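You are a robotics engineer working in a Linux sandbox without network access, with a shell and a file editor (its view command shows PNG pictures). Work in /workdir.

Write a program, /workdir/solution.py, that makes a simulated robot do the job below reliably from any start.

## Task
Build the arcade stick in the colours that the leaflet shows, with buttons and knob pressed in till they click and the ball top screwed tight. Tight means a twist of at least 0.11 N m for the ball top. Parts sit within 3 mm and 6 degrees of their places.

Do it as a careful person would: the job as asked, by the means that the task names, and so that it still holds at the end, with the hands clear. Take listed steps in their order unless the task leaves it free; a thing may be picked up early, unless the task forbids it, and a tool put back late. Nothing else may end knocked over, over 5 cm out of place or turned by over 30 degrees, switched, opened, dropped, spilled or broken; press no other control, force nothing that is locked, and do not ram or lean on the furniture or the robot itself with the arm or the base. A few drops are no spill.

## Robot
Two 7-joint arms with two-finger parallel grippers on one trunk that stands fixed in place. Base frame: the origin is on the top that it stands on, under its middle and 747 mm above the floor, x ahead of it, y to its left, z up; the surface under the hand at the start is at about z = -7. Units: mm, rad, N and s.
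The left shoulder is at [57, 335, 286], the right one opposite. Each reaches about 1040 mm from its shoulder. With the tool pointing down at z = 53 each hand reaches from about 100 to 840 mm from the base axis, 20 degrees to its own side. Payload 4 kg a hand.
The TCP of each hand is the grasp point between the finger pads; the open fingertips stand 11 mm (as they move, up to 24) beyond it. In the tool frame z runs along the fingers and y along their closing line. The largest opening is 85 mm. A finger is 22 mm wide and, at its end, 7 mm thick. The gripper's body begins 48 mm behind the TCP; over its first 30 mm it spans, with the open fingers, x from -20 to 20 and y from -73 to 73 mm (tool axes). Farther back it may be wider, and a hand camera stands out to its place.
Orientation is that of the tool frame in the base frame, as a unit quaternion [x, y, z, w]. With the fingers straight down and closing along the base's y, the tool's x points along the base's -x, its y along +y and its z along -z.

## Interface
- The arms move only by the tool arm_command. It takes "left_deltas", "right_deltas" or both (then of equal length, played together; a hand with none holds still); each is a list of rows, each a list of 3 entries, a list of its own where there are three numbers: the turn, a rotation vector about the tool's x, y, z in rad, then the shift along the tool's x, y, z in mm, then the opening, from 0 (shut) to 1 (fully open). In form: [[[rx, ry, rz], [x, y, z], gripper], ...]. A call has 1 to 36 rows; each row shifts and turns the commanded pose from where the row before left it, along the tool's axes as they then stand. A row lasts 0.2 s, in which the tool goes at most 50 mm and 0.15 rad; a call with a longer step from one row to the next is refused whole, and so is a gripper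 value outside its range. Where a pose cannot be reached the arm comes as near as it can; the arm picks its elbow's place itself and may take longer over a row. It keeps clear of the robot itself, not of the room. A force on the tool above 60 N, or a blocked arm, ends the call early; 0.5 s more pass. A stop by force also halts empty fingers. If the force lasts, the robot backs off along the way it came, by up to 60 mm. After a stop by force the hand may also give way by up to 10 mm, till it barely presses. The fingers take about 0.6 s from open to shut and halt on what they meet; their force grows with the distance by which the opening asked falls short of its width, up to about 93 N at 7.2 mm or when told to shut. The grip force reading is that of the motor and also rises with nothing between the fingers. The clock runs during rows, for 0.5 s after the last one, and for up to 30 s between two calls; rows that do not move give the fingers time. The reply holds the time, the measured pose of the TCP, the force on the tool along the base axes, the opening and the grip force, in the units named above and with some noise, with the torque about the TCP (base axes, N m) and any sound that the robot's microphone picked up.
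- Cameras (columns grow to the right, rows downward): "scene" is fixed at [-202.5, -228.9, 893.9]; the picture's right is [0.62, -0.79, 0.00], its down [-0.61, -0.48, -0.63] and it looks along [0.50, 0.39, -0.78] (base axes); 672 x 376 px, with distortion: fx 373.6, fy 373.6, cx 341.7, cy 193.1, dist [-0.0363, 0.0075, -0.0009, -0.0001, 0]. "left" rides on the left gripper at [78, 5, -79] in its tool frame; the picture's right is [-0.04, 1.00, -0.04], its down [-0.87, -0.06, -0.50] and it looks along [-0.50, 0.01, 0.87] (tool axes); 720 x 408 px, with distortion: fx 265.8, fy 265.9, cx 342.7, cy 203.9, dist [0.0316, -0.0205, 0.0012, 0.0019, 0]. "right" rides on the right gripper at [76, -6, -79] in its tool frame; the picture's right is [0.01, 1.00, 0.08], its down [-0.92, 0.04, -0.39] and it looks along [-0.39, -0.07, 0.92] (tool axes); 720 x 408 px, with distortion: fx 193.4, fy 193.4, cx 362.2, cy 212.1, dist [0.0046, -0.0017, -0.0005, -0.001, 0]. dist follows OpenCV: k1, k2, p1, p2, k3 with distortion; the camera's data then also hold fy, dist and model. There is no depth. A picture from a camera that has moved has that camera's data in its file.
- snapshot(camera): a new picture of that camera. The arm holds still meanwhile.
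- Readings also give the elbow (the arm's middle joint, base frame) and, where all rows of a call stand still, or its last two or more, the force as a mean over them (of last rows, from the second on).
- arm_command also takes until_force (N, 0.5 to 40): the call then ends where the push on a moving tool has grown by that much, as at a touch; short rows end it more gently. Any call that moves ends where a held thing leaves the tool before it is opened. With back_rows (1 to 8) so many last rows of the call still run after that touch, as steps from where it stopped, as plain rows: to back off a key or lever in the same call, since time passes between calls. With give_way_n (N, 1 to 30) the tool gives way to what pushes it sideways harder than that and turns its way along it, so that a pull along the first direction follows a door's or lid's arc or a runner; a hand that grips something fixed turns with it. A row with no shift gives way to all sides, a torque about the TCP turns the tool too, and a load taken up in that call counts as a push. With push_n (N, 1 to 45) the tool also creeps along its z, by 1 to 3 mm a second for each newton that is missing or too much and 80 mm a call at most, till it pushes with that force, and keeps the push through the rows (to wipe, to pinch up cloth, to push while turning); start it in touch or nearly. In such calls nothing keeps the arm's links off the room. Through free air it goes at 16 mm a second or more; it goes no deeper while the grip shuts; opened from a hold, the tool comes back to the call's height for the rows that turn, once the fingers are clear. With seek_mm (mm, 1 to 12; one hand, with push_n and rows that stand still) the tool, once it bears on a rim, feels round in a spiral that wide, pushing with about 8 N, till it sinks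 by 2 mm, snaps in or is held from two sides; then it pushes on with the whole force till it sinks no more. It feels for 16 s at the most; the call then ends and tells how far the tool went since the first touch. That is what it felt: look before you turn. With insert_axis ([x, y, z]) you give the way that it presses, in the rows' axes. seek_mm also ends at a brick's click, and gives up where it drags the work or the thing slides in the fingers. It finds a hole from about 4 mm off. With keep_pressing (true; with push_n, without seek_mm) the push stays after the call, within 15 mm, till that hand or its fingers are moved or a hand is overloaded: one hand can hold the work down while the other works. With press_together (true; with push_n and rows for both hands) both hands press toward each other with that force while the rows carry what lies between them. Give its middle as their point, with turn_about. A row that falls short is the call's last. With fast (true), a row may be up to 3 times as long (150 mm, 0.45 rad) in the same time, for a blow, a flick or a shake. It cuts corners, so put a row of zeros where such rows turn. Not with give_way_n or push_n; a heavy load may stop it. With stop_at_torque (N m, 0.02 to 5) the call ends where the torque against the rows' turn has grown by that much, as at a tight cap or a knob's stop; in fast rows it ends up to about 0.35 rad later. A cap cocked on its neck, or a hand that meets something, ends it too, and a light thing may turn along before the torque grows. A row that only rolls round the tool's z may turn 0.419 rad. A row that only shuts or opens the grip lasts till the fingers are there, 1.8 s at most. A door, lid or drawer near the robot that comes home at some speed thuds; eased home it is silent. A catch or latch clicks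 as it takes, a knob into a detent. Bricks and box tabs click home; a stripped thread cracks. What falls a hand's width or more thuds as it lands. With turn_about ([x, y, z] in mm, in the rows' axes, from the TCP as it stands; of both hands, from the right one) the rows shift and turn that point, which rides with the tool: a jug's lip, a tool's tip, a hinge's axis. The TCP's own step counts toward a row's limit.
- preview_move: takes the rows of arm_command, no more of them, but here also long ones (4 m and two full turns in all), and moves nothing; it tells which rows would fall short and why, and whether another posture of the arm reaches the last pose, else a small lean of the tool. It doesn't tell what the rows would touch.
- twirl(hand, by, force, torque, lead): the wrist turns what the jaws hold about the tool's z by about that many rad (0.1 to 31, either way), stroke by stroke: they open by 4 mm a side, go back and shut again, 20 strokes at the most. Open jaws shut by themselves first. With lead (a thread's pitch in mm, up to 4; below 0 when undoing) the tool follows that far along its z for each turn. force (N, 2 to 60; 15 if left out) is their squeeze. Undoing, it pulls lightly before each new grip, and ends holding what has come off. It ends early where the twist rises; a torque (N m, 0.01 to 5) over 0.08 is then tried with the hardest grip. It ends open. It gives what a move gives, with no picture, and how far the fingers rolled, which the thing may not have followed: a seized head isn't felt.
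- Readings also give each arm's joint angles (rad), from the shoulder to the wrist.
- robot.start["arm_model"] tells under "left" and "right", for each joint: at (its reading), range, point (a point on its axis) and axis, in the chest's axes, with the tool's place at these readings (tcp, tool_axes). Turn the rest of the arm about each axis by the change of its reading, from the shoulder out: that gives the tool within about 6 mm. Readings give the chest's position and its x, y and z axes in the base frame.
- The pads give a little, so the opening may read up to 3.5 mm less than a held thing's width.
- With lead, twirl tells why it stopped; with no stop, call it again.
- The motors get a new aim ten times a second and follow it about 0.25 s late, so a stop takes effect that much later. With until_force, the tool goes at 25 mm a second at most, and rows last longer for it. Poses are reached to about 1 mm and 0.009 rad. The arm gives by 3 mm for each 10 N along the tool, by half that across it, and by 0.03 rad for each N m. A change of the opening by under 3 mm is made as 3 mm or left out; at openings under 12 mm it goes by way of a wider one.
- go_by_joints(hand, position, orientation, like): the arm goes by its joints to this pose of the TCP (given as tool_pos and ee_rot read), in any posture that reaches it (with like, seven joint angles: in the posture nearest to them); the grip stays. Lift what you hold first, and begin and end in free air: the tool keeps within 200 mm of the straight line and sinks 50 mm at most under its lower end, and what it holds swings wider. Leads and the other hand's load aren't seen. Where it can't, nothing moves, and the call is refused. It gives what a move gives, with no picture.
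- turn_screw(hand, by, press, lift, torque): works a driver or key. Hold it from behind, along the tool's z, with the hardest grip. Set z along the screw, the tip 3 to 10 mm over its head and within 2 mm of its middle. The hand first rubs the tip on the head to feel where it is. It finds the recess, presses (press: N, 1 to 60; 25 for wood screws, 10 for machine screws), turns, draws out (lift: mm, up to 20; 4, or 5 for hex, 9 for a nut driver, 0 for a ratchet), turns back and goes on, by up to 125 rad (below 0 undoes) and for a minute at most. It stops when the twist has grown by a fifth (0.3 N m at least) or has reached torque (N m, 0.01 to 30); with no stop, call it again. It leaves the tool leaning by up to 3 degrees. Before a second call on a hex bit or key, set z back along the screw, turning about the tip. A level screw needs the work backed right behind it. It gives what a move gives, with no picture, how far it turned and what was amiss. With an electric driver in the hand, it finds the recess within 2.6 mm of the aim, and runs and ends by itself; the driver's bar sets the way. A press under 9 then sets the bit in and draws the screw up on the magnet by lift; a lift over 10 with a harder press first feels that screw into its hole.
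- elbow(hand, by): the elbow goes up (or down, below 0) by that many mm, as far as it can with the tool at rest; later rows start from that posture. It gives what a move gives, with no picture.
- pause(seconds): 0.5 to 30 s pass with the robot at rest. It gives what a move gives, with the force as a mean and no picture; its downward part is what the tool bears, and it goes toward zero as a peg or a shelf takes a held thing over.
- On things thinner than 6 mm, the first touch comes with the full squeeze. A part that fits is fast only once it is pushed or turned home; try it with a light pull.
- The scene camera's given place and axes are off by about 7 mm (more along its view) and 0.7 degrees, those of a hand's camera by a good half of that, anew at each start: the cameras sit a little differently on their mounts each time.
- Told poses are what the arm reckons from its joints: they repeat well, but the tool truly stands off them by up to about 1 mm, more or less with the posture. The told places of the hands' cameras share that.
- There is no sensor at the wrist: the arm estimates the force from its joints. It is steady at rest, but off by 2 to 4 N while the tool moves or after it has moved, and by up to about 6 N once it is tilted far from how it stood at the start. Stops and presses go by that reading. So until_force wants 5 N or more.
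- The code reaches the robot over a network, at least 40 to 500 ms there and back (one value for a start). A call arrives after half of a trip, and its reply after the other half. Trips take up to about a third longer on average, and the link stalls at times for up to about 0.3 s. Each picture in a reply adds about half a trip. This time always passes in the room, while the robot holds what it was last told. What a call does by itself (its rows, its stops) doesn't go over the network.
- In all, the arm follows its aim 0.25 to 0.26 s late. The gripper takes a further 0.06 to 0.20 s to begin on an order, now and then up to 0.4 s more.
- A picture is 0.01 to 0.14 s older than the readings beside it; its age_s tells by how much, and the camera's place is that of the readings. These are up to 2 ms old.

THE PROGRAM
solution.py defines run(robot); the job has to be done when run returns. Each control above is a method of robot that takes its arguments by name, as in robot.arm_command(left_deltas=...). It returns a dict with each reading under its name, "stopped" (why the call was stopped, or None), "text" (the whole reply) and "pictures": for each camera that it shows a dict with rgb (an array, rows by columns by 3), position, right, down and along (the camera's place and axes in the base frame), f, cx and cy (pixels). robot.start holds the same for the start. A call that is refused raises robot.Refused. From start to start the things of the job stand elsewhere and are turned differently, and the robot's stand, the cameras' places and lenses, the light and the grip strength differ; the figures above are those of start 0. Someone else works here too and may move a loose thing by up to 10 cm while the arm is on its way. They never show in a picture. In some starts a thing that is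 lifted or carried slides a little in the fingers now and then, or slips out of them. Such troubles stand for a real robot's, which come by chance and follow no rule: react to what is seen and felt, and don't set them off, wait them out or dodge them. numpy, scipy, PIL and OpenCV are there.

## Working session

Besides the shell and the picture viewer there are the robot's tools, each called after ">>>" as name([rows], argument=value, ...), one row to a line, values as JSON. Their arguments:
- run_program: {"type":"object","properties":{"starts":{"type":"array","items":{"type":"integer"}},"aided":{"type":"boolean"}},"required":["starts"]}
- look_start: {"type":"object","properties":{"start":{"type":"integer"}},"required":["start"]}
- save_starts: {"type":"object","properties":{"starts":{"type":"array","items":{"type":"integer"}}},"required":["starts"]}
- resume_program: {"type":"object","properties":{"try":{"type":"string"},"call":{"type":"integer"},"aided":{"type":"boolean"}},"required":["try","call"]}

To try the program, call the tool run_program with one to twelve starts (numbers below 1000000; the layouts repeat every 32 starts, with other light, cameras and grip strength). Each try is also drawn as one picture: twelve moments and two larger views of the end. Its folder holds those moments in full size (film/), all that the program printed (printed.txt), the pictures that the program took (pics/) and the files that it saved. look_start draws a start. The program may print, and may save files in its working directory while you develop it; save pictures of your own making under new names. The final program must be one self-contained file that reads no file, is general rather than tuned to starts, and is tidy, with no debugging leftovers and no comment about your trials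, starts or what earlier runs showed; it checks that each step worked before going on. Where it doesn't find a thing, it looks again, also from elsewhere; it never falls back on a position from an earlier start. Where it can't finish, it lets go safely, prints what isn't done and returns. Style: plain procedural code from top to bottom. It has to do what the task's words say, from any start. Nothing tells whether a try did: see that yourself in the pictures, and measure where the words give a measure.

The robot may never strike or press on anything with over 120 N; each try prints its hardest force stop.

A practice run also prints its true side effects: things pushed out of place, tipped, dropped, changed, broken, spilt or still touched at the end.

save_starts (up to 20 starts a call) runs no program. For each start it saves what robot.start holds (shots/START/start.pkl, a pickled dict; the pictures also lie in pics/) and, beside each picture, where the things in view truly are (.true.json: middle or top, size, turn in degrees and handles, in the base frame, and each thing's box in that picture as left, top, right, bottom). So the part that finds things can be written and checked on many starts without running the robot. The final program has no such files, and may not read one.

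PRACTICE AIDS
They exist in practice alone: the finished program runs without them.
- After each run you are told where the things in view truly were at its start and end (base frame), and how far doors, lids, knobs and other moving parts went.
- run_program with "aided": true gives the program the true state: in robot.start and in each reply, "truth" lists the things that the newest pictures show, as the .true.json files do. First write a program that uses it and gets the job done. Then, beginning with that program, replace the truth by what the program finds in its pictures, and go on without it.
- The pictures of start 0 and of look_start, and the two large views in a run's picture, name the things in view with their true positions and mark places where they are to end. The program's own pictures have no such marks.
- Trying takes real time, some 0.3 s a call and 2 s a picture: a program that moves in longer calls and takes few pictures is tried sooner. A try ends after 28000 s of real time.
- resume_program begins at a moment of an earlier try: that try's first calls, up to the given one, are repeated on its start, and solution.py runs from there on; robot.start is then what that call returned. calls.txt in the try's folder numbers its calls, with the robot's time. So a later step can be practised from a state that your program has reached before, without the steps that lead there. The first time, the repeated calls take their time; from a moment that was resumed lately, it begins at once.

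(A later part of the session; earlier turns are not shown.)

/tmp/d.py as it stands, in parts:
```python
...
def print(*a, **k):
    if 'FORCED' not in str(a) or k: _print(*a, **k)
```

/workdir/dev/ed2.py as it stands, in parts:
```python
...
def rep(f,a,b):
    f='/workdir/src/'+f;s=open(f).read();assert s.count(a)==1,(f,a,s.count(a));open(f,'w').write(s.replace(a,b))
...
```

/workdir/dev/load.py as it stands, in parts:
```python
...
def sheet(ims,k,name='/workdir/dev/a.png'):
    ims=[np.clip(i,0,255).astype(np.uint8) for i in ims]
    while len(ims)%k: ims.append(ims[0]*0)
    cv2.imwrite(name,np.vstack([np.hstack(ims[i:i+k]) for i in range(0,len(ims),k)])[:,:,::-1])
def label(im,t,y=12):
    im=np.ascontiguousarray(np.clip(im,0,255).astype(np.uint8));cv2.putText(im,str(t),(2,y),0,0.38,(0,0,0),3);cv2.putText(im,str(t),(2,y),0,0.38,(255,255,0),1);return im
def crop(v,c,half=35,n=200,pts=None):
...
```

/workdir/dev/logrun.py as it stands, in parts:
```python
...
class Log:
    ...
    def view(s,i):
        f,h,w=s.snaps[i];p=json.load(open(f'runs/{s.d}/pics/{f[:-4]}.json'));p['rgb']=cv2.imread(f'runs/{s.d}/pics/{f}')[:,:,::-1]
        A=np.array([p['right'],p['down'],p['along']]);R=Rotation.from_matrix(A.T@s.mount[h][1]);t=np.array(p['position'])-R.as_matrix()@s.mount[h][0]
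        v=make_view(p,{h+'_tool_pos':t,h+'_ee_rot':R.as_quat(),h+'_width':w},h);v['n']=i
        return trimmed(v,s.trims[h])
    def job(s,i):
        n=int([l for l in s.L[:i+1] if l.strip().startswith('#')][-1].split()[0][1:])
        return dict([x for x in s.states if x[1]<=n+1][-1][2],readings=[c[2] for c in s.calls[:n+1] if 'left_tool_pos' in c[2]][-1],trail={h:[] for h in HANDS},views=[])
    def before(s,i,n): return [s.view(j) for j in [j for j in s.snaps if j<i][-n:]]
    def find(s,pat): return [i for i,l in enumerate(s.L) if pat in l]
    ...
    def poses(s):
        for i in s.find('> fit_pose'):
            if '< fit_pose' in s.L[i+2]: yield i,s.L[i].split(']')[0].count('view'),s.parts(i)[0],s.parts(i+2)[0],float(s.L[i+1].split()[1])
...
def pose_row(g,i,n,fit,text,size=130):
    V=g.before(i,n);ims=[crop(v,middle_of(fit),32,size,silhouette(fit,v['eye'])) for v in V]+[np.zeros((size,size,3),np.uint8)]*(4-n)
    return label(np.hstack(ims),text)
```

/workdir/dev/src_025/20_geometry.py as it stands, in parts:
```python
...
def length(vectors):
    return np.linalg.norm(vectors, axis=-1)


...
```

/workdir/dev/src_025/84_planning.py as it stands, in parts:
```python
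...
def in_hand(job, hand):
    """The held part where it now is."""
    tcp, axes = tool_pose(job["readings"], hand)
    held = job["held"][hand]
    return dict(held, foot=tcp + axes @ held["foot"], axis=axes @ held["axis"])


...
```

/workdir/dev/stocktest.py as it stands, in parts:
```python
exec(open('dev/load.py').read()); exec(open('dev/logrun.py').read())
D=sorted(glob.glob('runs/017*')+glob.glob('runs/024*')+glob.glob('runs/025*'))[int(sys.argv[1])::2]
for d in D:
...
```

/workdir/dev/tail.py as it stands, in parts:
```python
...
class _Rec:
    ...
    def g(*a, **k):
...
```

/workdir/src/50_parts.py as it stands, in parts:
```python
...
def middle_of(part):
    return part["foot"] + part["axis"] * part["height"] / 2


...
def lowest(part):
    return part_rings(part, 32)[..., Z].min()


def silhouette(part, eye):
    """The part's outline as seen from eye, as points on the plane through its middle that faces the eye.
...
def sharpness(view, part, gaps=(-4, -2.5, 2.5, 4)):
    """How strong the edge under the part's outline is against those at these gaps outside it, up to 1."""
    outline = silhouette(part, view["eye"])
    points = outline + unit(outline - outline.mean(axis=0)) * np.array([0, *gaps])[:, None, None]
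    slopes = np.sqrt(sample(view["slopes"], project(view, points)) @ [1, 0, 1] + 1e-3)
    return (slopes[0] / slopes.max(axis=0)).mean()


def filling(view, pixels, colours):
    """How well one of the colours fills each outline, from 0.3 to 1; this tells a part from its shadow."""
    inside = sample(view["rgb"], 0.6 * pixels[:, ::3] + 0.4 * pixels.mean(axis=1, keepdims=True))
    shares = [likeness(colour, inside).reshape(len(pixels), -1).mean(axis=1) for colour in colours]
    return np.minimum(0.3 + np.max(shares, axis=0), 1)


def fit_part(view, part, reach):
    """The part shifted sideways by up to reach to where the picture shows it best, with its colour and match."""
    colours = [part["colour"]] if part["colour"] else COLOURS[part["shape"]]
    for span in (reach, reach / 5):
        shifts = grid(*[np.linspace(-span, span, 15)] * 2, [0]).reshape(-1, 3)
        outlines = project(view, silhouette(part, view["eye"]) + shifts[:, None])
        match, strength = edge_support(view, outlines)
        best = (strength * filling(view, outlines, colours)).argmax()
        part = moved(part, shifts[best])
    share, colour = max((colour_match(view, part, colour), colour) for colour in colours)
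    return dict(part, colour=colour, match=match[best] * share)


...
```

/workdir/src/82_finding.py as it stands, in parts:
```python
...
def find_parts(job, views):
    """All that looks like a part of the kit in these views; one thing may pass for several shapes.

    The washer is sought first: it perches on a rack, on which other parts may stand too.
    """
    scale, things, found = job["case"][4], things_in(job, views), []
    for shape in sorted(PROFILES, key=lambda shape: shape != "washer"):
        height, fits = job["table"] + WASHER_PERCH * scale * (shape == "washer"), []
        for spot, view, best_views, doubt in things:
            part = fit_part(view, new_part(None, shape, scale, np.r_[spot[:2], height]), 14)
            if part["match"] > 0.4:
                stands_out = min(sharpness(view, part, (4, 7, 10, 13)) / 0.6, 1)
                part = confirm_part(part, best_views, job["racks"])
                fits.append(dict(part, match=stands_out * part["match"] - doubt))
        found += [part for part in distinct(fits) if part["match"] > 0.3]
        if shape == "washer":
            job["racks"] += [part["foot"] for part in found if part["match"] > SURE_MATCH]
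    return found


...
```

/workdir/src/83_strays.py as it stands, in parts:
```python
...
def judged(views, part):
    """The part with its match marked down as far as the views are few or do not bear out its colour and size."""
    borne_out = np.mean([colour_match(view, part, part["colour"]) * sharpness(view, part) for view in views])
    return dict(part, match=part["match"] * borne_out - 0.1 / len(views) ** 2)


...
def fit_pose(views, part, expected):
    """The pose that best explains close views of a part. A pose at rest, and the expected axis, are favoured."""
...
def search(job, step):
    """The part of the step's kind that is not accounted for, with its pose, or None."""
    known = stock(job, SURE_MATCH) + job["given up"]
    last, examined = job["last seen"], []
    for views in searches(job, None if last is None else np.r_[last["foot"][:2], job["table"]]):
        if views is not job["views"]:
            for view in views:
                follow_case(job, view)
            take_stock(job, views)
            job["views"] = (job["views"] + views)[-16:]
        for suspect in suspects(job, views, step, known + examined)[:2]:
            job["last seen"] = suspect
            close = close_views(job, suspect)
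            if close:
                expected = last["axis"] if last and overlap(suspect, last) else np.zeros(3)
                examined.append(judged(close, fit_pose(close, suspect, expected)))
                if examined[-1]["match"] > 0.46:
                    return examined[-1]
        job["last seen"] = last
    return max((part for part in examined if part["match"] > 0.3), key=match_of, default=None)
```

View /workdir/dev/a.png

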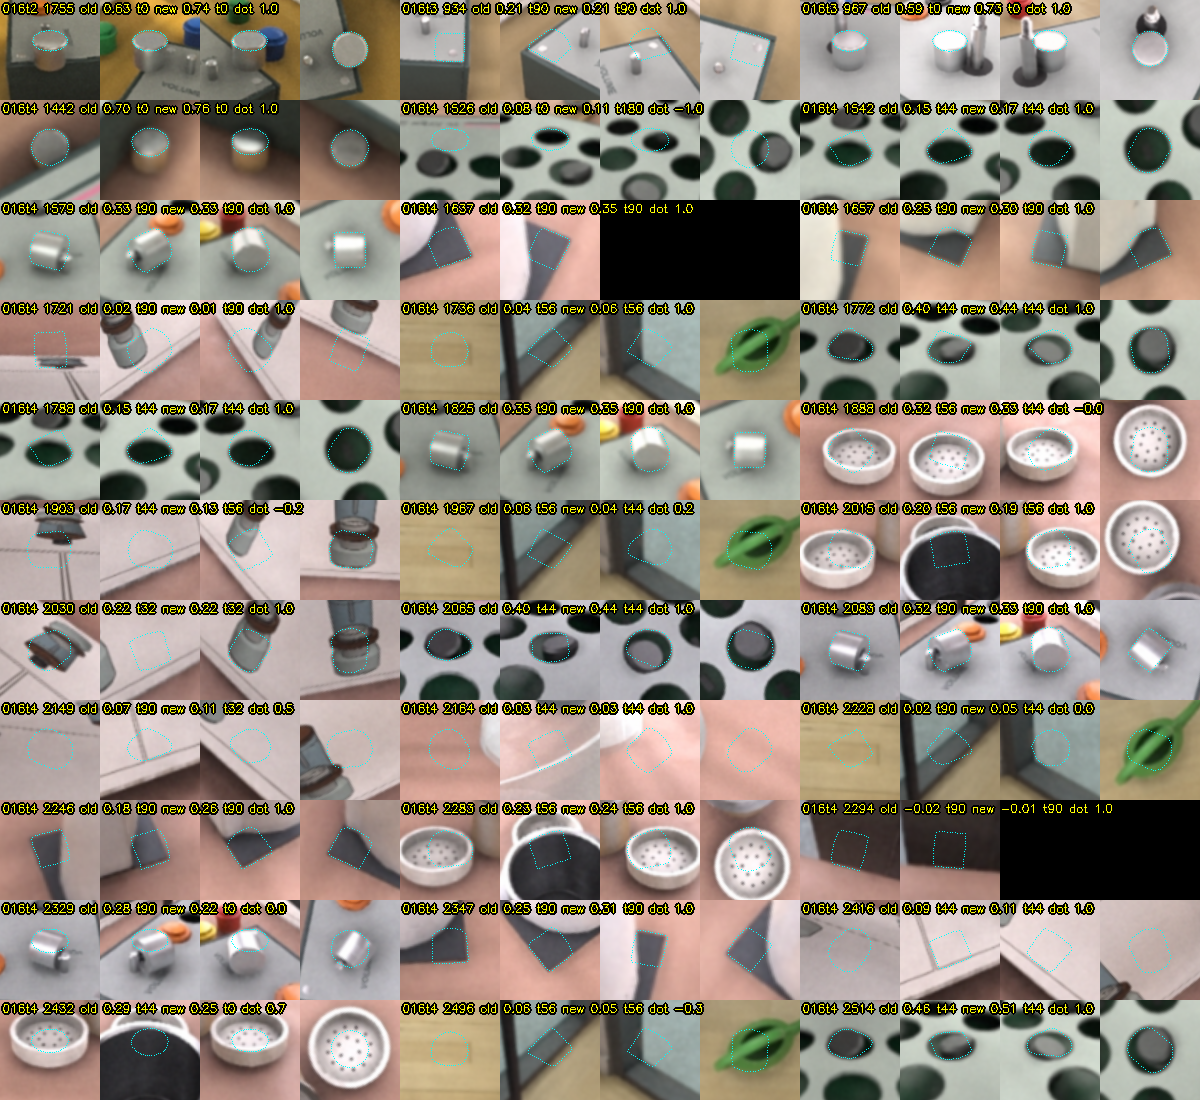

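```bash
cd /workdir && cat > dev/t2.py <<'EOF'
exec(open('dev/load.py').read()); exec(open('dev/logrun.py').read())
rows=[];rows2=[];W=[]
for d in sorted(glob.glob('runs/016*')+glob.glob('runs/017*')+glob.glob('runs/02[0145]*')):
    try: g=Log(d[5:])
    except Exception as e: continue
    done=[]
    for i,n,a,b,j in g.poses():
        if j<0.27 or any(length(b['foot']-x)<15 for x in done[-8:]): continue
        done.append(b['foot'])
        try: V=g.before(i,n)
        except Exception: continue
        a['floor']=b['floor']=g.table if lowest(a)<g.table+30 else g.case[2]
        t=lambda p:np.degrees(np.arccos(np.clip(p['axis'][2],-1,1)))
        f=judged(V,fit_pose(V,a,np.zeros(3))) if a['shape']=='knob' else dict(b,match=j)
        w=np.mean([sharpness(v,f,(4,7,10,13)) for v in V]);W.append((j,w))
        if a['shape']=='knob' and f['match']>0.3 and (t(f)>5 or t(b)>5) or w<0.62: rows.append(pose_row(g,i,n,f,'%s %d %s old %.2f t%d new %.2f t%d W %.2f'%(d[5:8]+d[13:],i,a['shape'][:2],j,t(b),f['match'],t(f),w),100))
print(len(rows),len(W));sheet(rows[:36],3)
EOF
python3 dev/t2.py
```

```text
17 309
```

View /workdir/dev/a.png

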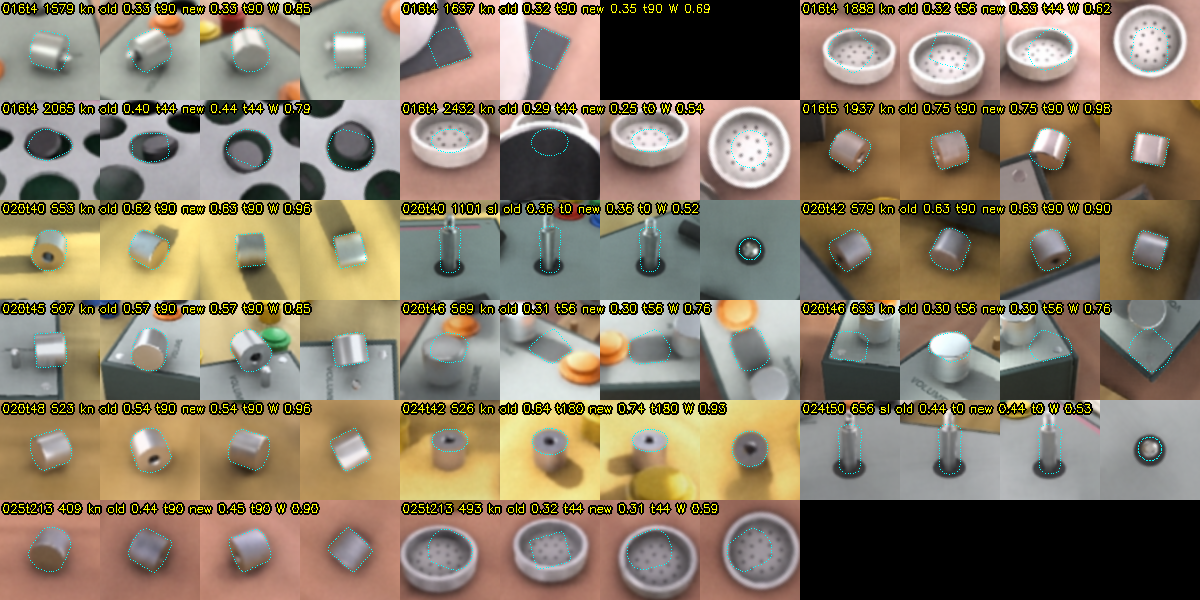

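```bash
cd /workdir && cat > dev/e.py <<'EOF'
exec(open('dev/ed2.py').read())
rep('50_parts.py','''def filling(view''','''def stands_out(view, part):
    """Near 1 for a thing that stands by itself, and lower for a detail of something larger."""
    return sharpness(view, part, (4, 7, 10, 13))


def filling(view''')
rep('82_finding.py','''                stands_out = min(sharpness(view, part, (4, 7, 10, 13)) / 0.6, 1)
''','''                alone = min(stands_out(view, part) / 0.6, 1)
''')
rep('82_finding.py','match=stands_out * part','match=alone * part')
rep('83_strays.py','''                examined.append(judged(close, fit_pose(close, suspect, expected)))
                if examined[-1]["match"] > 0.46:
                    return examined[-1]
''','''                part = judged(close, fit_pose(close, suspect, expected))
                if part["match"] > 0.46:
                    return part
                examined.append(dict(part, match=part["match"] * np.mean([stands_out(view, part) for view in close])))
''')
rep('83_strays.py','for part in examined if part["match"] > 0.3)','for part in examined if part["match"] > 0.25)')
EOF
python3 dev/e.py; dev/build.sh; cat > dev/t2.py <<'EOF'
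exec(open('dev/load.py').read()); exec(open('dev/logrun.py').read())
O={}
for f in sorted(glob.glob('dev/src_025/[0-9]*.py')): exec(open(f).read(),O)
ims=[]
for d in sorted(glob.glob('runs/017*')+glob.glob('runs/025*')):
    g=Log(d[5:]);i=[i for i in g.find('> put_in') if 'knob' in g.L[i]][0];k=[j for j in g.snaps if j>i][0];v=g.view(k)
    job=g.job(i);job['readings']=g.job(k)['readings'];h=v['hand']
    if job['held'][h] is None: continue
    p=in_hand(job,h);a=O['fit_part'](v,p,4);b=fit_part(v,p,4);R=v['tool'][1]
    ims.append(label(label(crop(v,middle_of(b),28,150,silhouette(b,v['eye'])),'%s old %.2f %s'%(d[14:],a['match'],((a['foot']-p['foot'])@R)[:2].round(1))),'new %.2f %s'%(b['match'],((b['foot']-p['foot'])@R)[:2].round(1)),145))
sheet(ims,8)
EOF
python3 dev/t2.py
```

```text
1857 solution.py
```

View /workdir/dev/a.png

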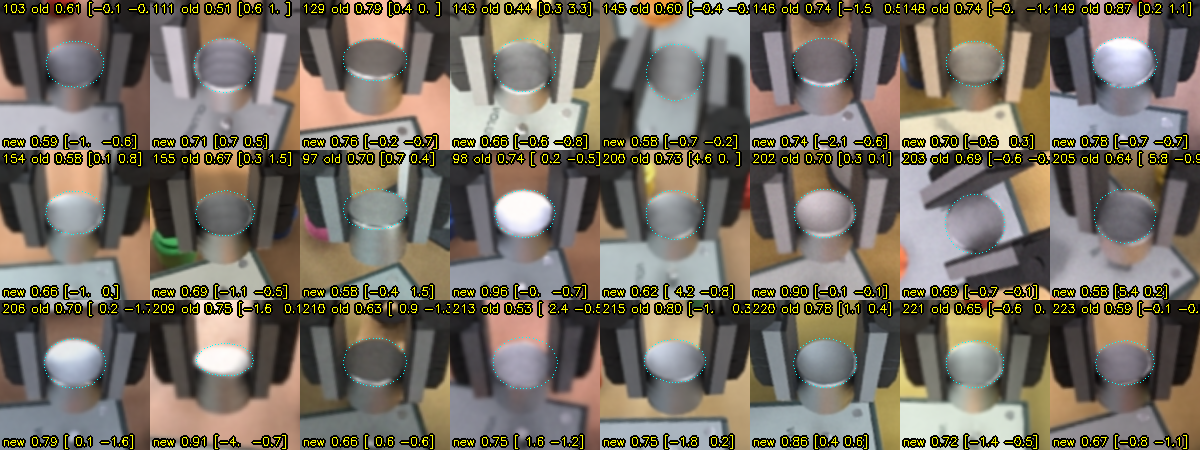

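>>> run_program(starts=[256,259,260,261,262,265,268,272,275,278,280,281])

```text
start 256: the program ran to its end; ended at 1212 s after 439 calls; force stops 0; side effects: none; picture: runs/026_start256/film.png
truly, at the start (base frame, mm): arcade stick case middle [345.0, 179.0, 38.0], turned -92.0 degrees; shaft sleeve middle [460.0, 348.0, 7.0], turned 178.0 degrees; dust washer middle [422.0, -87.0, 14.0], turned 97.0 degrees; large red button middle [326.0, 455.0, 7.0], turned -59.0 degrees; large yellow button middle [247.0, 486.0, 7.0], turned -147.0 degrees; large green button middle [91.0, 475.0, 7.0], turned -17.0 degrees; large blue button middle [469.0, 414.0, 7.0], turned 171.0 degrees; large blue button middle [566.0, 557.0, 7.0], turned 108.0 degrees; large green button middle [486.0, 573.0, 7.0], turned 93.0 degrees; large yellow button middle [184.0, 390.0, 7.0], turned -71.0 degrees; large red button middle [141.0, 279.0, 7.0], turned -173.0 degrees; small orange button middle [252.0, -75.0, 5.0], turned -45.0 degrees; small black button middle [191.0, 211.0, 5.0], turned -130.0 degrees; small black button middle [95.0, 36.0, 5.0], turned -67.0 degrees; small black button middle [187.0, 131.0, 5.0], turned 173.0 degrees; small black button middle [176.0, -203.0, 5.0], turned -54.0 degrees
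truly, at the end (base frame, mm): arcade stick case middle [345.0, 179.0, 38.0], turned -93.0 degrees; shaft sleeve middle [331.0, 272.0, 57.0], turned 49.0 degrees; dust washer middle [332.0, 272.0, 44.0], turned 69.0 degrees; large red button middle [347.0, 183.0, 37.0], turned -101.0 degrees; large yellow button middle [359.0, 146.0, 37.0], turned 109.0 degrees; large green button middle [320.0, 147.0, 37.0], turned -177.0 degrees; large blue button middle [350.0, 72.0, 37.0], turned -140.0 degrees; large blue button middle [308.0, 185.0, 37.0], turned 50.0 degrees; large green button middle [358.0, 109.0, 37.0], turned 141.0 degrees; large yellow button middle [319.0, 110.0, 37.0], turned 175.0 degrees; large red button middle [311.0, 74.0, 37.0], turned -97.0 degrees; small orange button middle [416.0, 238.0, 38.0], turned -148.0 degrees; small black button middle [411.0, 133.0, 38.0], turned -35.0 degrees; small black button middle [409.0, 98.0, 38.0], turned 6.0 degrees; small black button middle [412.0, 168.0, 38.0], turned 56.0 degrees; small black button middle [414.0, 203.0, 38.0], turned -160.0 degrees
The stick is built.

start 259: the program ran to its end; ended at 1593 s after 663 calls; force stops 0; side effects: none; picture: runs/026_start259/film.png
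truly, at the start (base frame, mm): arcade stick case middle [349.0, -34.0, 38.0], turned -100.0 degrees; shaft sleeve middle [299.0, -342.0, 8.0], turned 67.0 degrees; dust washer middle [384.0, -286.0, 14.0], turned -105.0 degrees; large yellow button middle [482.0, 424.0, 7.0], turned -58.0 degrees; large blue button middle [207.0, 62.0, 7.0], turned -126.0 degrees; large green button middle [278.0, 196.0, 7.0], turned 102.0 degrees; large red button middle [428.0, 220.0, 7.0], turned 111.0 degrees; large red button middle [466.0, 300.0, 7.0], turned 137.0 degrees; large green button middle [361.0, -412.0, 7.0], turned 91.0 degrees; large blue button middle [177.0, 313.0, 7.0], turned 99.0 degrees; large yellow button middle [304.0, -202.0, 7.0], turned -143.0 degrees; small orange button middle [77.0, 161.0, 6.0], turned -44.0 degrees; small black button middle [178.0, -83.0, 6.0], turned -82.0 degrees; small black button middle [496.0, 144.0, 6.0], turned 63.0 degrees; small black button middle [148.0, -336.0, 6.0], turned 103.0 degrees; small black button middle [180.0, -201.0, 6.0], turned 110.0 degrees
truly, at the end (base frame, mm): arcade stick case middle [351.0, -32.0, 38.0], turned -101.0 degrees; shaft sleeve middle [350.0, 60.0, 57.0], turned 60.0 degrees; dust washer middle [351.0, 60.0, 44.0], turned -113.0 degrees; large yellow button middle [353.0, -28.0, 37.0], turned -137.0 degrees; large blue button middle [360.0, -66.0, 37.0], turned -131.0 degrees; large green button middle [353.0, -102.0, 37.0], turned 109.0 degrees; large red button middle [341.0, -137.0, 37.0], turned 134.0 degrees; large red button middle [316.0, -21.0, 37.0], turned 70.0 degrees; large green button middle [322.0, -59.0, 37.0], turned 131.0 degrees; large blue button middle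 [316.0, -95.0, 37.0], turned 75.0 degrees; large yellow button middle [303.0, -129.0, 37.0], turned -169.0 degrees; small orange button middle [396.0, -153.0, 38.0], turned 83.0 degrees; small black button middle [415.0, -52.0, 38.0], turned 151.0 degrees; small black button middle [421.0, -18.0, 38.0], turned -63.0 degrees; small black button middle [402.0, -119.0, 38.0], turned -169.0 degrees; small black button middle [408.0, -85.0, 38.0], turned 74.0 degrees
The stick is built.

start 260: the program ran to its end; ended at 1478 s after 491 calls; force stops 0; side effects: none; picture: runs/026_start260/film.png
truly, at the start (base frame, mm): arcade stick case middle [327.0, -87.0, 46.0], turned -88.0 degrees; shaft sleeve middle [479.0, -149.0, 14.0], turned -71.0 degrees; dust washer middle [385.0, -343.0, 20.0], turned 98.0 degrees; large red button middle [111.0, 169.0, 13.0], turned -168.0 degrees; large yellow button middle [213.0, 155.0, 13.0], turned 34.0 degrees; large green button middle [246.0, 306.0, 13.0], turned 40.0 degrees; large blue button middle [175.0, 28.0, 13.0], turned 11.0 degrees; large blue button middle [305.0, 119.0, 13.0], turned 13.0 degrees; large green button middle [220.0, -309.0, 13.0], turned -68.0 degrees; large yellow button middle [387.0, 127.0, 13.0], turned -126.0 degrees; large red button middle [432.0, 150.0, 13.0], turned -148.0 degrees; small orange button middle [113.0, -48.0, 11.0], turned 55.0 degrees; small black button middle [527.0, -474.0, 11.0], turned -162.0 degrees; small black button middle [202.0, 103.0, 11.0], turned -119.0 degrees; small black button middle [144.0, -379.0, 11.0], turned 128.0 degrees; small black button middle [181.0, -232.0, 11.0], turned -167.0 degrees
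truly, at the end (base frame, mm): 
black small button for hole 3: the left arm stopped on its way: stopped (left hand): the held thing left the tool; the commanded pose is now the measured one
black small button for hole 5: no arm can get there
Stopped: the black small button for hole 5 could not be fitted
Not done: black small button for hole 5, orange small button for hole 6, grey knob, red large button for hole 7, yellow large button for hole 8, green large button for hole 9, blue large button for hole 10, blue large button for hole 11, green large button for hole 12, yellow large button for hole 13, red large button for hole 14, black sleeve, black washer, pink ball

start 261: the program ran to its end; ended at 1154 s after 431 calls; force stops 0; side effects: none; picture: runs/026_start261/film.png
truly, at the start (base frame, mm): arcade stick case middle [316.0, -66.0, 38.0], turned -90.0 degrees; shaft sleeve middle [134.0, -194.0, 8.0], turned 92.0 degrees; dust washer middle [372.0, -320.0, 14.0], turned 82.0 degrees; large red button middle [170.0, 80.0, 7.0], turned 52.0 degrees; large blue button middle [304.0, 165.0, 7.0], turned 30.0 degrees; large green button middle [215.0, 261.0, 7.0], turned -12.0 degrees; large yellow button middle [480.0, 111.0, 7.0], turned -141.0 degrees; large yellow button middle [104.0, 141.0, 7.0], turned 6.0 degrees; large green button middle [483.0, -24.0, 7.0], turned -113.0 degrees; large blue button middle [73.0, 228.0, 7.0], turned -22.0 degrees; large red button middle [321.0, 264.0, 7.0], turned 29.0 degrees; small orange button middle [264.0, -403.0, 6.0], turned 127.0 degrees; small black button middle [28.0, -253.0, 6.0], turned -92.0 degrees; small black button middle [127.0, -127.0, 6.0], turned -6.0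 degrees; small black button middle [468.0, -98.0, 6.0], turned 121.0 degrees; small black button middle [292.0, -304.0, 6.0], turned -139.0 degrees
truly, at the end (base frame, mm): arcade stick case middle [316.0, -66.0, 38.0], turned -90.0 degrees; shaft sleeve middle [298.0, 24.0, 57.0], turned -22.0 degrees; dust washer middle [298.0, 24.0, 43.0], turned 65.0 degrees; large red button middle [318.0, -62.0, 37.0], turned 97.0 degrees; large blue button middle [332.0, -98.0, 37.0], turned -2.0 degrees; large green button middle [294.0, -98.0, 37.0], turned -120.0 degrees; large yellow button middle [327.0, -170.0, 37.0], turned 85.0 degrees; large yellow button middle [280.0, -62.0, 37.0], turned -70.0 degrees; large green button middle [332.0, -134.0, 37.0], turned 129.0 degrees; large blue button middle [294.0, -134.0, 37.0], turned 23.0 degrees; large red button middle [289.0, -171.0, 37.0], turned 41.0 degrees; small orange button middle [384.0, -176.0, 38.0], turned -79.0 degrees; small black button middle [383.0, -142.0, 38.0], turned -93.0 degrees; small black button middle [383.0, -39.0, 38.0], turned -3.0 degrees; small black button middle [383.0, -107.0, 38.0], turned 167.0 degrees; small black button middle [383.0, -73.0, 38.0], turned -168.0 degrees
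The stick is built.

start 262: the program ran to its end; ended at 1074 s after 484 calls; force stops 0; side effects: none; picture: runs/026_start262/film.png
truly, at the start (base frame, mm): arcade stick case middle [350.0, -118.0, 41.0], turned -88.0 degrees; shaft sleeve middle [176.0, -227.0, 10.0], turned 147.0 degrees; dust washer middle [411.0, -367.0, 16.0], turned 78.0 degrees; large red button middle [221.0, -290.0, 9.0], turned 163.0 degrees; large yellow button middle [200.0, 146.0, 9.0], turned 100.0 degrees; large green button middle [192.0, -460.0, 9.0], turned -151.0 degrees; large blue button middle [480.0, -58.0, 9.0], turned -161.0 degrees; large blue button middle [235.0, -396.0, 9.0], turned -70.0 degrees; large green button middle [493.0, -282.0, 9.0], turned 128.0 degrees; large yellow button middle [279.0, -529.0, 9.0], turned 92.0 degrees; large red button middle [300.0, 196.0, 9.0], turned -172.0 degrees; small orange button middle [162.0, -102.0, 8.0], turned 164.0 degrees; small black button middle [101.0, 194.0, 8.0], turned 164.0 degrees; small black button middle [455.0, 211.0, 8.0], turned -70.0 degrees; small black button middle [102.0, -194.0, 8.0], turned -15.0 degrees; small black button middle [468.0, -388.0, 8.0], turned -140.0 degrees
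truly, at the end (base frame, mm): arcade stick case middle [351.0, -117.0, 41.0], turned -89.0 degrees; shaft sleeve middle [332.0, -25.0, 60.0], turned 58.0 degrees; dust washer middle [333.0, -25.0, 46.0], turned 75.0 degrees; large red button middle [323.0, -225.0, 40.0], turned 179.0 degrees; large yellow button middle [368.0, -150.0, 40.0], turned -7.0 degrees; large green button middle [329.0, -150.0, 40.0], turned 27.0 degrees; large blue button middle [363.0, -225.0, 40.0], turned 123.0 degrees; large blue button middle [314.0, -113.0, 40.0], turned 15.0 degrees; large green button middle [368.0, -187.0, 40.0], turned -80.0 degrees; large yellow button middle [329.0, -188.0, 40.0], turned 122.0 degrees; large red button middle [353.0, -113.0, 40.0], turned 124.0 degrees; small orange button middle [419.0, -54.0, 41.0], turned 85.0 degrees; small black button middle [421.0, -195.0, 41.0], turned -33.0 degrees; small black button middle [420.0, -89.0, 41.0], turned -131.0 degrees; small black button middle [420.0, -124.0, 41.0], turned 177.0 degrees; small black button middle [420.0, -160.0, 41.0], turned -8.0 degrees
blue large button for hole 11: the fingers did not close on the part
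The stick is built.

start 265: the program ran to its end; ended at 1261 s after 448 calls; force stops 0; side effects: none; picture: runs/026_start265/film.png
truly, at the start (base frame, mm): arcade stick case middle [320.0, -151.0, 45.0], turned -83.0 degrees; shaft sleeve middle [241.0, -456.0, 13.0], turned 16.0 degrees; dust washer middle [398.0, -406.0, 19.0], turned -93.0 degrees; large yellow button middle [129.0, -12.0, 12.0], turned -106.0 degrees; large blue button middle [487.0, -287.0, 12.0], turned 90.0 degrees; large green button middle [599.0, -383.0, 12.0], turned 36.0 degrees; large red button middle [188.0, -184.0, 12.0], turned 29.0 degrees; large red button middle [411.0, 208.0, 12.0], turned 41.0 degrees; large green button middle [280.0, 96.0, 12.0], turned 140.0 degrees; large blue button middle [113.0, -227.0, 12.0], turned -111.0 degrees; large yellow button middle [441.0, 42.0, 12.0], turned -167.0 degrees; small orange button middle [150.0, 41.0, 11.0], turned -8.0 degrees; small black button middle [505.0, -359.0, 11.0], turned -148.0 degrees; small black button middle [293.0, -482.0, 11.0], turned 164.0 degrees; small black button middle [141.0, 318.0, 11.0], turned -63.0 degrees; small black button middle [378.0, 164.0, 11.0], turned -28.0 degrees
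truly, at the end (base frame, mm): arcade stick case middle [319.0, -148.0, 45.0], turned -85.0 degrees; shaft sleeve middle [292.0, -55.0, 64.0], turned 35.0 degrees; dust washer middle [292.0, -56.0, 50.0], turned -145.0 degrees; large yellow button middle [299.0, -261.0, 43.0], turned -75.0 degrees; large blue button middle [338.0, -180.0, 43.0], turned 84.0 degrees; large green button middle [298.0, -184.0, 43.0], turned -166.0 degrees; large red button middle [280.0, -147.0, 43.0], turned 9.0 degrees; large red button middle [339.0, -257.0, 43.0], turned 61.0 degrees; large green button middle [342.0, -219.0, 43.0], turned -151.0 degrees; large blue button middle [301.0, -222.0, 43.0], turned -180.0 degrees; large yellow button middle [321.0, -144.0, 43.0], turned 83.0 degrees; small orange button middle [383.0, -78.0, 45.0], turned -142.0 degrees; small black button middle [390.0, -150.0, 45.0], turned 166.0 degrees; small black button middle [393.0, -186.0, 45.0], turned -28.0 degrees; small black button middle [396.0, -222.0, 45.0], turned 59.0 degrees; small black button middle [386.0, -114.0, 45.0], turned -36.0 degrees
The stick is built.

start 268: the program ran to its end; ended at 1128 s after 464 calls; force stops 0; side effects: none; picture: runs/026_start268/film.png
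truly, at the start (base frame, mm): arcade stick case middle [300.0, 12.0, 37.0], turned -92.0 degrees; shaft sleeve middle [431.0, 172.0, 7.0], turned 153.0 degrees; dust washer middle [361.0, -292.0, 13.0], turned 84.0 degrees; large red button middle [131.0, 9.0, 6.0], turned -55.0 degrees; large yellow button middle [402.0, 224.0, 6.0], turned -180.0 degrees; large green button middle [421.0, 298.0, 6.0], turned 30.0 degrees; large blue button middle [163.0, 156.0, 6.0], turned 178.0 degrees; large blue button middle [398.0, 450.0, 6.0], turned -24.0 degrees; large green button middle [267.0, 273.0, 6.0], turned 124.0 degrees; large yellow button middle [323.0, 430.0, 6.0], turned 123.0 degrees; large red button middle [36.0, 232.0, 6.0], turned -36.0 degrees; small orange button middle [443.0, -61.0, 5.0], turned 111.0 degrees; small black button middle [550.0, -301.0, 5.0], turned 146.0 degrees; small black button middle [243.0, -171.0, 5.0], turned -149.0 degrees; small black button middle [118.0, -173.0, 5.0], turned -72.0 degrees; small black button middle [162.0, -71.0, 5.0], turned 89.0 degrees
truly, at the end (base frame, mm): arcade stick case middle [300.0, 12.0, 37.0], turned -92.0 degrees; shaft sleeve middle [286.0, 102.0, 55.0], turned 36.0 degrees; dust washer middle [286.0, 102.0, 42.0], turned 16.0 degrees; large red button middle [302.0, 16.0, 35.0], turned -113.0 degrees; large yellow button middle [315.0, -20.0, 35.0], turned 86.0 degrees; large green button middle [277.0, -19.0, 35.0], turned -56.0 degrees; large blue button middle [306.0, -92.0, 35.0], turned 179.0 degrees; large blue button middle [264.0, 18.0, 35.0], turned -50.0 degrees; large green button middle [313.0, -56.0, 35.0], turned 129.0 degrees; large yellow button middle [275.0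, -55.0, 35.0], turned 86.0 degrees; large red button middle [268.0, -90.0, 35.0], turned 146.0 degrees; small orange button middle [362.0, -100.0, 37.0], turned 36.0 degrees; small black button middle [363.0, -66.0, 37.0], turned 89.0 degrees; small black button middle [367.0, 36.0, 37.0], turned -162.0 degrees; small black button middle [365.0, -32.0, 37.0], turned 155.0 degrees; small black button middle [366.0, 2.0, 37.0], turned 144.0 degrees
orange small button for hole 1: the fingers did not close on the part
The stick is built.

start 272: the program ran to its end; ended at 1237 s after 488 calls; force stops 0; side effects: none; picture: runs/026_start272/film.png
truly, at the start (base frame, mm): arcade stick case middle [334.0, -79.0, 45.0], turned -91.0 degrees; shaft sleeve middle [206.0, -349.0, 14.0], turned -170.0 degrees; dust washer middle [398.0, -342.0, 20.0], turned 93.0 degrees; large red button middle [497.0, -68.0, 13.0], turned 91.0 degrees; large blue button middle [482.0, 120.0, 13.0], turned -148.0 degrees; large green button middle [279.0, 254.0, 13.0], turned -63.0 degrees; large yellow button middle [234.0, 349.0, 13.0], turned 166.0 degrees; large yellow button middle [311.0, 167.0, 13.0], turned -124.0 degrees; large green button middle [137.0, 27.0, 13.0], turned -45.0 degrees; large blue button middle [96.0, 224.0, 13.0], turned 66.0 degrees; large red button middle [549.0, 178.0, 13.0], turned 143.0 degrees; small orange button middle [141.0, -52.0, 12.0], turned -11.0 degrees; small black button middle [130.0, -187.0, 12.0], turned -171.0 degrees; small black button middle [261.0, -304.0, 12.0], turned -32.0 degrees; small black button middle [482.0, -298.0, 12.0], turned 45.0 degrees; small black button middle [158.0, -296.0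, 12.0], turned -54.0 degrees
truly, at the end (base frame, mm): arcade stick case middle [334.0, -79.0, 45.0], turned -91.0 degrees; shaft sleeve middle [316.0, 16.0, 65.0], turned 167.0 degrees; dust washer middle [316.0, 16.0, 51.0], turned 79.0 degrees; large red button middle [336.0, -75.0, 44.0], turned -87.0 degrees; large blue button middle [349.0, -113.0, 44.0], turned 114.0 degrees; large green button middle [310.0, -112.0, 44.0], turned -131.0 degrees; large yellow button middle [296.0, -74.0, 44.0], turned 92.0 degrees; large yellow button middle [342.0, -188.0, 44.0], turned -102.0 degrees; large green button middle [349.0, -150.0, 44.0], turned -3.0 degrees; large blue button middle [309.0, -150.0, 44.0], turned 95.0 degrees; large red button middle [302.0, -187.0, 44.0], turned 74.0 degrees; small orange button middle [404.0, -16.0, 45.0], turned -86.0 degrees; small black button middle [403.0, -88.0, 45.0], turned 65.0 degrees; small black button middle [403.0, -52.0, 45.0], turned -46.0 degrees; small black button middle [402.0, -123.0, 45.0], turned 0.0 degrees; small black button middle [402.0, -159.0, 45.0], turned 21.0 degrees
The stick is built.

start 275: the program ran to its end; ended at 1169 s after 507 calls; force stops 0; side effects: none; picture: runs/026_start275/film.png
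truly, at the start (base frame, mm): arcade stick case middle [244.0, 96.0, 34.0], turned -85.0 degrees; shaft sleeve middle [103.0, -221.0, 5.0], turned -102.0 degrees; dust washer middle [338.0, -147.0, 11.0], turned 105.0 degrees; large red button middle [204.0, 361.0, 4.0], turned 147.0 degrees; large blue button middle [72.0, 183.0, 4.0], turned -69.0 degrees; large green button middle [250.0, 468.0, 4.0], turned 167.0 degrees; large yellow button middle [344.0, 290.0, 4.0], turned 88.0 degrees; large yellow button middle [292.0, 569.0, 4.0], turned 42.0 degrees; large green button middle [3.0, 188.0, 4.0], turned 79.0 degrees; large blue button middle [469.0, 463.0, 4.0], turned 107.0 degrees; large red button middle [134.0, 537.0, 4.0], turned -107.0 degrees; small orange button middle [444.0, -261.0, 3.0], turned -113.0 degrees; small black button middle [263.0, -191.0, 3.0], turned 138.0 degrees; small black button middle [176.0, -91.0, 3.0], turned 132.0 degrees; small black button middle [168.0, -215.0, 3.0], turned -110.0 degrees; small black button middle [342.0, -293.0, 3.0], turned 64.0 degrees
truly, at the end (base frame, mm): arcade stick case middle [244.0, 96.0, 34.0], turned -85.0 degrees; shaft sleeve middle [219.0, 181.0, 52.0], turned 152.0 degrees; dust washer middle [219.0, 181.0, 39.0], turned 11.0 degrees; large red button middle [246.0, 100.0, 33.0], turned 130.0 degrees; large blue button middle [262.0, 66.0, 33.0], turned 165.0 degrees; large green button middle [226.0, 63.0, 33.0], turned 27.0 degrees; large yellow button middle [263.0, -4.0, 33.0], turned 112.0 degrees; large yellow button middle [209.0, 96.0, 33.0], turned -9.0 degrees; large green button middle [265.0, 32.0, 33.0], turned -55.0 degrees; large blue button middle [229.0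, 28.0, 33.0], turned 41.0 degrees; large red button middle [226.0, -7.0, 33.0], turned 99.0 degrees; small orange button middle [318.0, -4.0, 34.0], turned 32.0 degrees; small black button middle [309.0, 94.0, 34.0], turned 117.0 degrees; small black button middle [306.0, 127.0, 34.0], turned 144.0 degrees; small black button middle [315.0, 29.0, 34.0], turned -28.0 degrees; small black button middle [312.0, 61.0, 34.0], turned 43.0 degrees
black small button for hole 3: the fingers did not close on the part
The stick is built.

start 278: the program ran to its end; ended at 1611 s after 671 calls; force stops 0; side effects: none; picture: runs/026_start278/film.png
truly, at the start (base frame, mm): arcade stick case middle [374.0, -71.0, 38.0], turned -92.0 degrees; shaft sleeve middle [279.0, -368.0, 9.0], turned 156.0 degrees; dust washer middle [371.0, -405.0, 15.0], turned -90.0 degrees; large red button middle [167.0, -10.0, 8.0], turned 171.0 degrees; large yellow button middle [300.0, -324.0, 8.0], turned -167.0 degrees; large green button middle [245.0, 55.0, 8.0], turned 137.0 degrees; large blue button middle [344.0, 304.0, 8.0], turned 109.0 degrees; large blue button middle [371.0, 121.0, 8.0], turned -150.0 degrees; large green button middle [200.0, -345.0, 8.0], turned 25.0 degrees; large yellow button middle [417.0, 209.0, 8.0], turned -63.0 degrees; large red button middle [549.0, 266.0, 8.0], turned -129.0 degrees; small orange button middle [271.0, 328.0, 7.0], turned 99.0 degrees; small black button middle [80.0, 216.0, 7.0], turned 162.0 degrees; small black button middle [392.0, -238.0, 7.0], turned 22.0 degrees; small black button middle [304.0, 218.0, 7.0], turned -72.0 degrees; small orange button middle [223.0, -277.0, 7.0], turned -81.0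 degrees
truly, at the end (base frame, mm): arcade stick case middle [374.0, -71.0, 38.0], turned -92.0 degrees; shaft sleeve middle [360.0, 16.0, 56.0], turned 144.0 degrees; dust washer middle [360.0, 16.0, 43.0], turned -21.0 degrees; large red button middle [376.0, -67.0, 36.0], turned -158.0 degrees; large yellow button middle [350.0, -136.0, 36.0], turned -119.0 degrees; large green button middle [386.0, -137.0, 36.0], turned -101.0 degrees; large blue button middle [339.0, -66.0, 36.0], turned 84.0 degrees; large blue button middle [379.0, -172.0, 36.0], turned -52.0 degrees; large green button middle [351.0, -101.0, 36.0], turned -169.0 degrees; large yellow button middle [387.0, -102.0, 36.0], turned -112.0 degrees; large red button middle [343.0, -170.0, 36.0], turned 157.0 degrees; small orange button middle [433.0, -179.0, 38.0], turned 117.0 degrees; small black button middle [435.0, -146.0, 38.0], turned -37.0 degrees; small black button middle [436.0, -114.0, 38.0], turned -135.0 degrees; small black button middle [438.0, -48.0, 38.0], turned 9.0 degrees; small black button middle [437.0, -81.0, 38.0], turned -154.0 degrees
orange small button for hole 1: the fingers did not close on the part
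black small button for hole 4: the left arm stopped on its way: stopped (left hand): the held thing left the tool; the commanded pose is now the measured one
grey knob: the left arm stopped on its way: stopped (left hand): the held thing left the tool; the commanded pose is now the measured one
The stick is built.

start 280: the program ran to its end; ended at 1288 s after 559 calls; force stops 0; side effects: none; picture: runs/026_start280/film.png
truly, at the start (base frame, mm): arcade stick case middle [363.0, -77.0, 42.0], turned -177.0 degrees; shaft sleeve middle [576.0, -416.0, 10.0], turned 99.0 degrees; dust washer middle [383.0, -383.0, 17.0], turned 66.0 degrees; large yellow button middle [289.0, -447.0, 9.0], turned 143.0 degrees; large blue button middle [442.0, 151.0, 9.0], turned 178.0 degrees; large green button middle [240.0, 280.0, 9.0], turned -80.0 degrees; large red button middle [461.0, -381.0, 9.0], turned 125.0 degrees; large green button middle [141.0, 188.0, 9.0], turned -105.0 degrees; large blue button middle [185.0, -413.0, 9.0], turned -118.0 degrees; large yellow button middle [115.0, -23.0, 9.0], turned 70.0 degrees; small orange button middle [133.0, -173.0, 8.0], turned -121.0 degrees; small black button middle [514.0, 150.0, 8.0], turned 136.0 degrees; small black button middle [300.0, 314.0, 8.0], turned 1.0 degrees; small black button middle [398.0, -222.0, 8.0], turned -45.0 degrees; small black button middle [274.0, -251.0, 8.0], turned 171.0 degrees; small orange button middle [253.0, 107.0, 8.0], turned 29.0 degrees
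truly, at the end (base frame, mm): arcade stick case middle [363.0, -77.0, 42.0], turned -177.0 degrees; shaft sleeve middle [456.0, -53.0, 62.0], turned 49.0 degrees; dust washer middle [457.0, -53.0, 48.0], turned -103.0 degrees; large yellow button middle [367.0, -79.0, 41.0], turned 80.0 degrees; large blue button middle [330.0, -96.0, 41.0], turned 104.0 degrees; large green button middle [291.0, -98.0, 41.0], turned -159.0 degrees; large red button middle [364.0, -39.0, 41.0], turned 76.0 degrees; large red button middle [253.0, -94.0, 41.0], turned 139.0 degrees; large green button middle [327.0, -56.0, 41.0], turned -137.0 degrees; large blue button middle [289.0, -58.0, 41.0], turned 29.0 degrees; large yellow button middle [250.0, -54.0, 41.0], turned 20.0 degrees; small orange button middle [431.0, -144.0, 42.0], turned 115.0 degrees; small black button middle [286.0, -152.0, 42.0], turned 15.0 degrees; small black button middle [322.0, -150.0, 42.0], turned -48.0 degrees; small black button middle [359.0, -148.0, 42.0], turned -123.0 degrees; small black button middle [395.0, -146.0, 42.0], turned 105.0 degrees
The stick is built.

start 281: the program ran to its end; ended at 1249 s after 502 calls; force stops 0; side effects: none; picture: runs/026_start281/film.png
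truly, at the start (base frame, mm): arcade stick case middle [397.0, 302.0, 40.0], turned 178.0 degrees; shaft sleeve middle [290.0, -60.0, 17.0], turned -79.0 degrees; dust washer middle [334.0, -6.0, 16.0], turned 41.0 degrees; large red button middle [407.0, 592.0, 9.0], turned -126.0 degrees; large yellow button middle [618.0, 488.0, 9.0], turned 89.0 degrees; large green button middle [565.0, 612.0, 9.0], turned -142.0 degrees; large blue button middle [522.0, 507.0, 9.0], turned -78.0 degrees; large blue button middle [868.0, 374.0, 9.0], turned -133.0 degrees; large green button middle [749.0, 360.0, 9.0], turned -98.0 degrees; large yellow button middle [704.0, 513.0, 9.0], turned 104.0 degrees; large red button middle [651.0, 238.0, 9.0], turned 23.0 degrees; small orange button middle [308.0, 75.0, 8.0], turned 12.0 degrees; small black button middle [549.0, 126.0, 8.0], turned -56.0 degrees; small black button middle [61.0, 165.0, 8.0], turned -156.0 degrees; small black button middle [446.0, 16.0, 8.0], turned 112.0 degrees; small black button middle [192.0, -60.0, 8.0], turned 102.0 degrees
truly, at the end (base frame, mm): arcade stick case middle [392.0, 304.0, 40.0], turned 178.0 degrees; shaft sleeve middle [482.0, 318.0, 58.0], turned -167.0 degrees; dust washer middle [482.0, 318.0, 45.0], turned -63.0 degrees; large red button middle [395.0, 301.0, 38.0], turned 87.0 degrees; large yellow button middle [359.0, 289.0, 38.0], turned 123.0 degrees; large green button middle [323.0, 290.0, 38.0], turned -179.0 degrees; large blue button middle [287.0, 297.0, 38.0], turned -101.0 degrees; large blue button middle [397.0, 339.0, 38.0], turned 154.0 degrees; large green button middle [360.0, 327.0, 38.0], turned -111.0 degrees; large yellow button middle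 [324.0, 328.0, 38.0], turned 93.0 degrees; large red button middle [288.0, 335.0, 38.0], turned -64.0 degrees; small orange button middle [450.0, 236.0, 40.0], turned 180.0 degrees; small black button middle [348.0, 239.0, 40.0], turned 34.0 degrees; small black button middle [314.0, 240.0, 40.0], turned -5.0 degrees; small black button middle [382.0, 238.0, 40.0], turned 40.0 degrees; small black button middle [416.0, 237.0, 40.0], turned -16.0 degrees
grey knob: the left arm stopped on its way: stopped (left hand): the held thing left the tool; the commanded pose is now the measured one
The stick is built.
```

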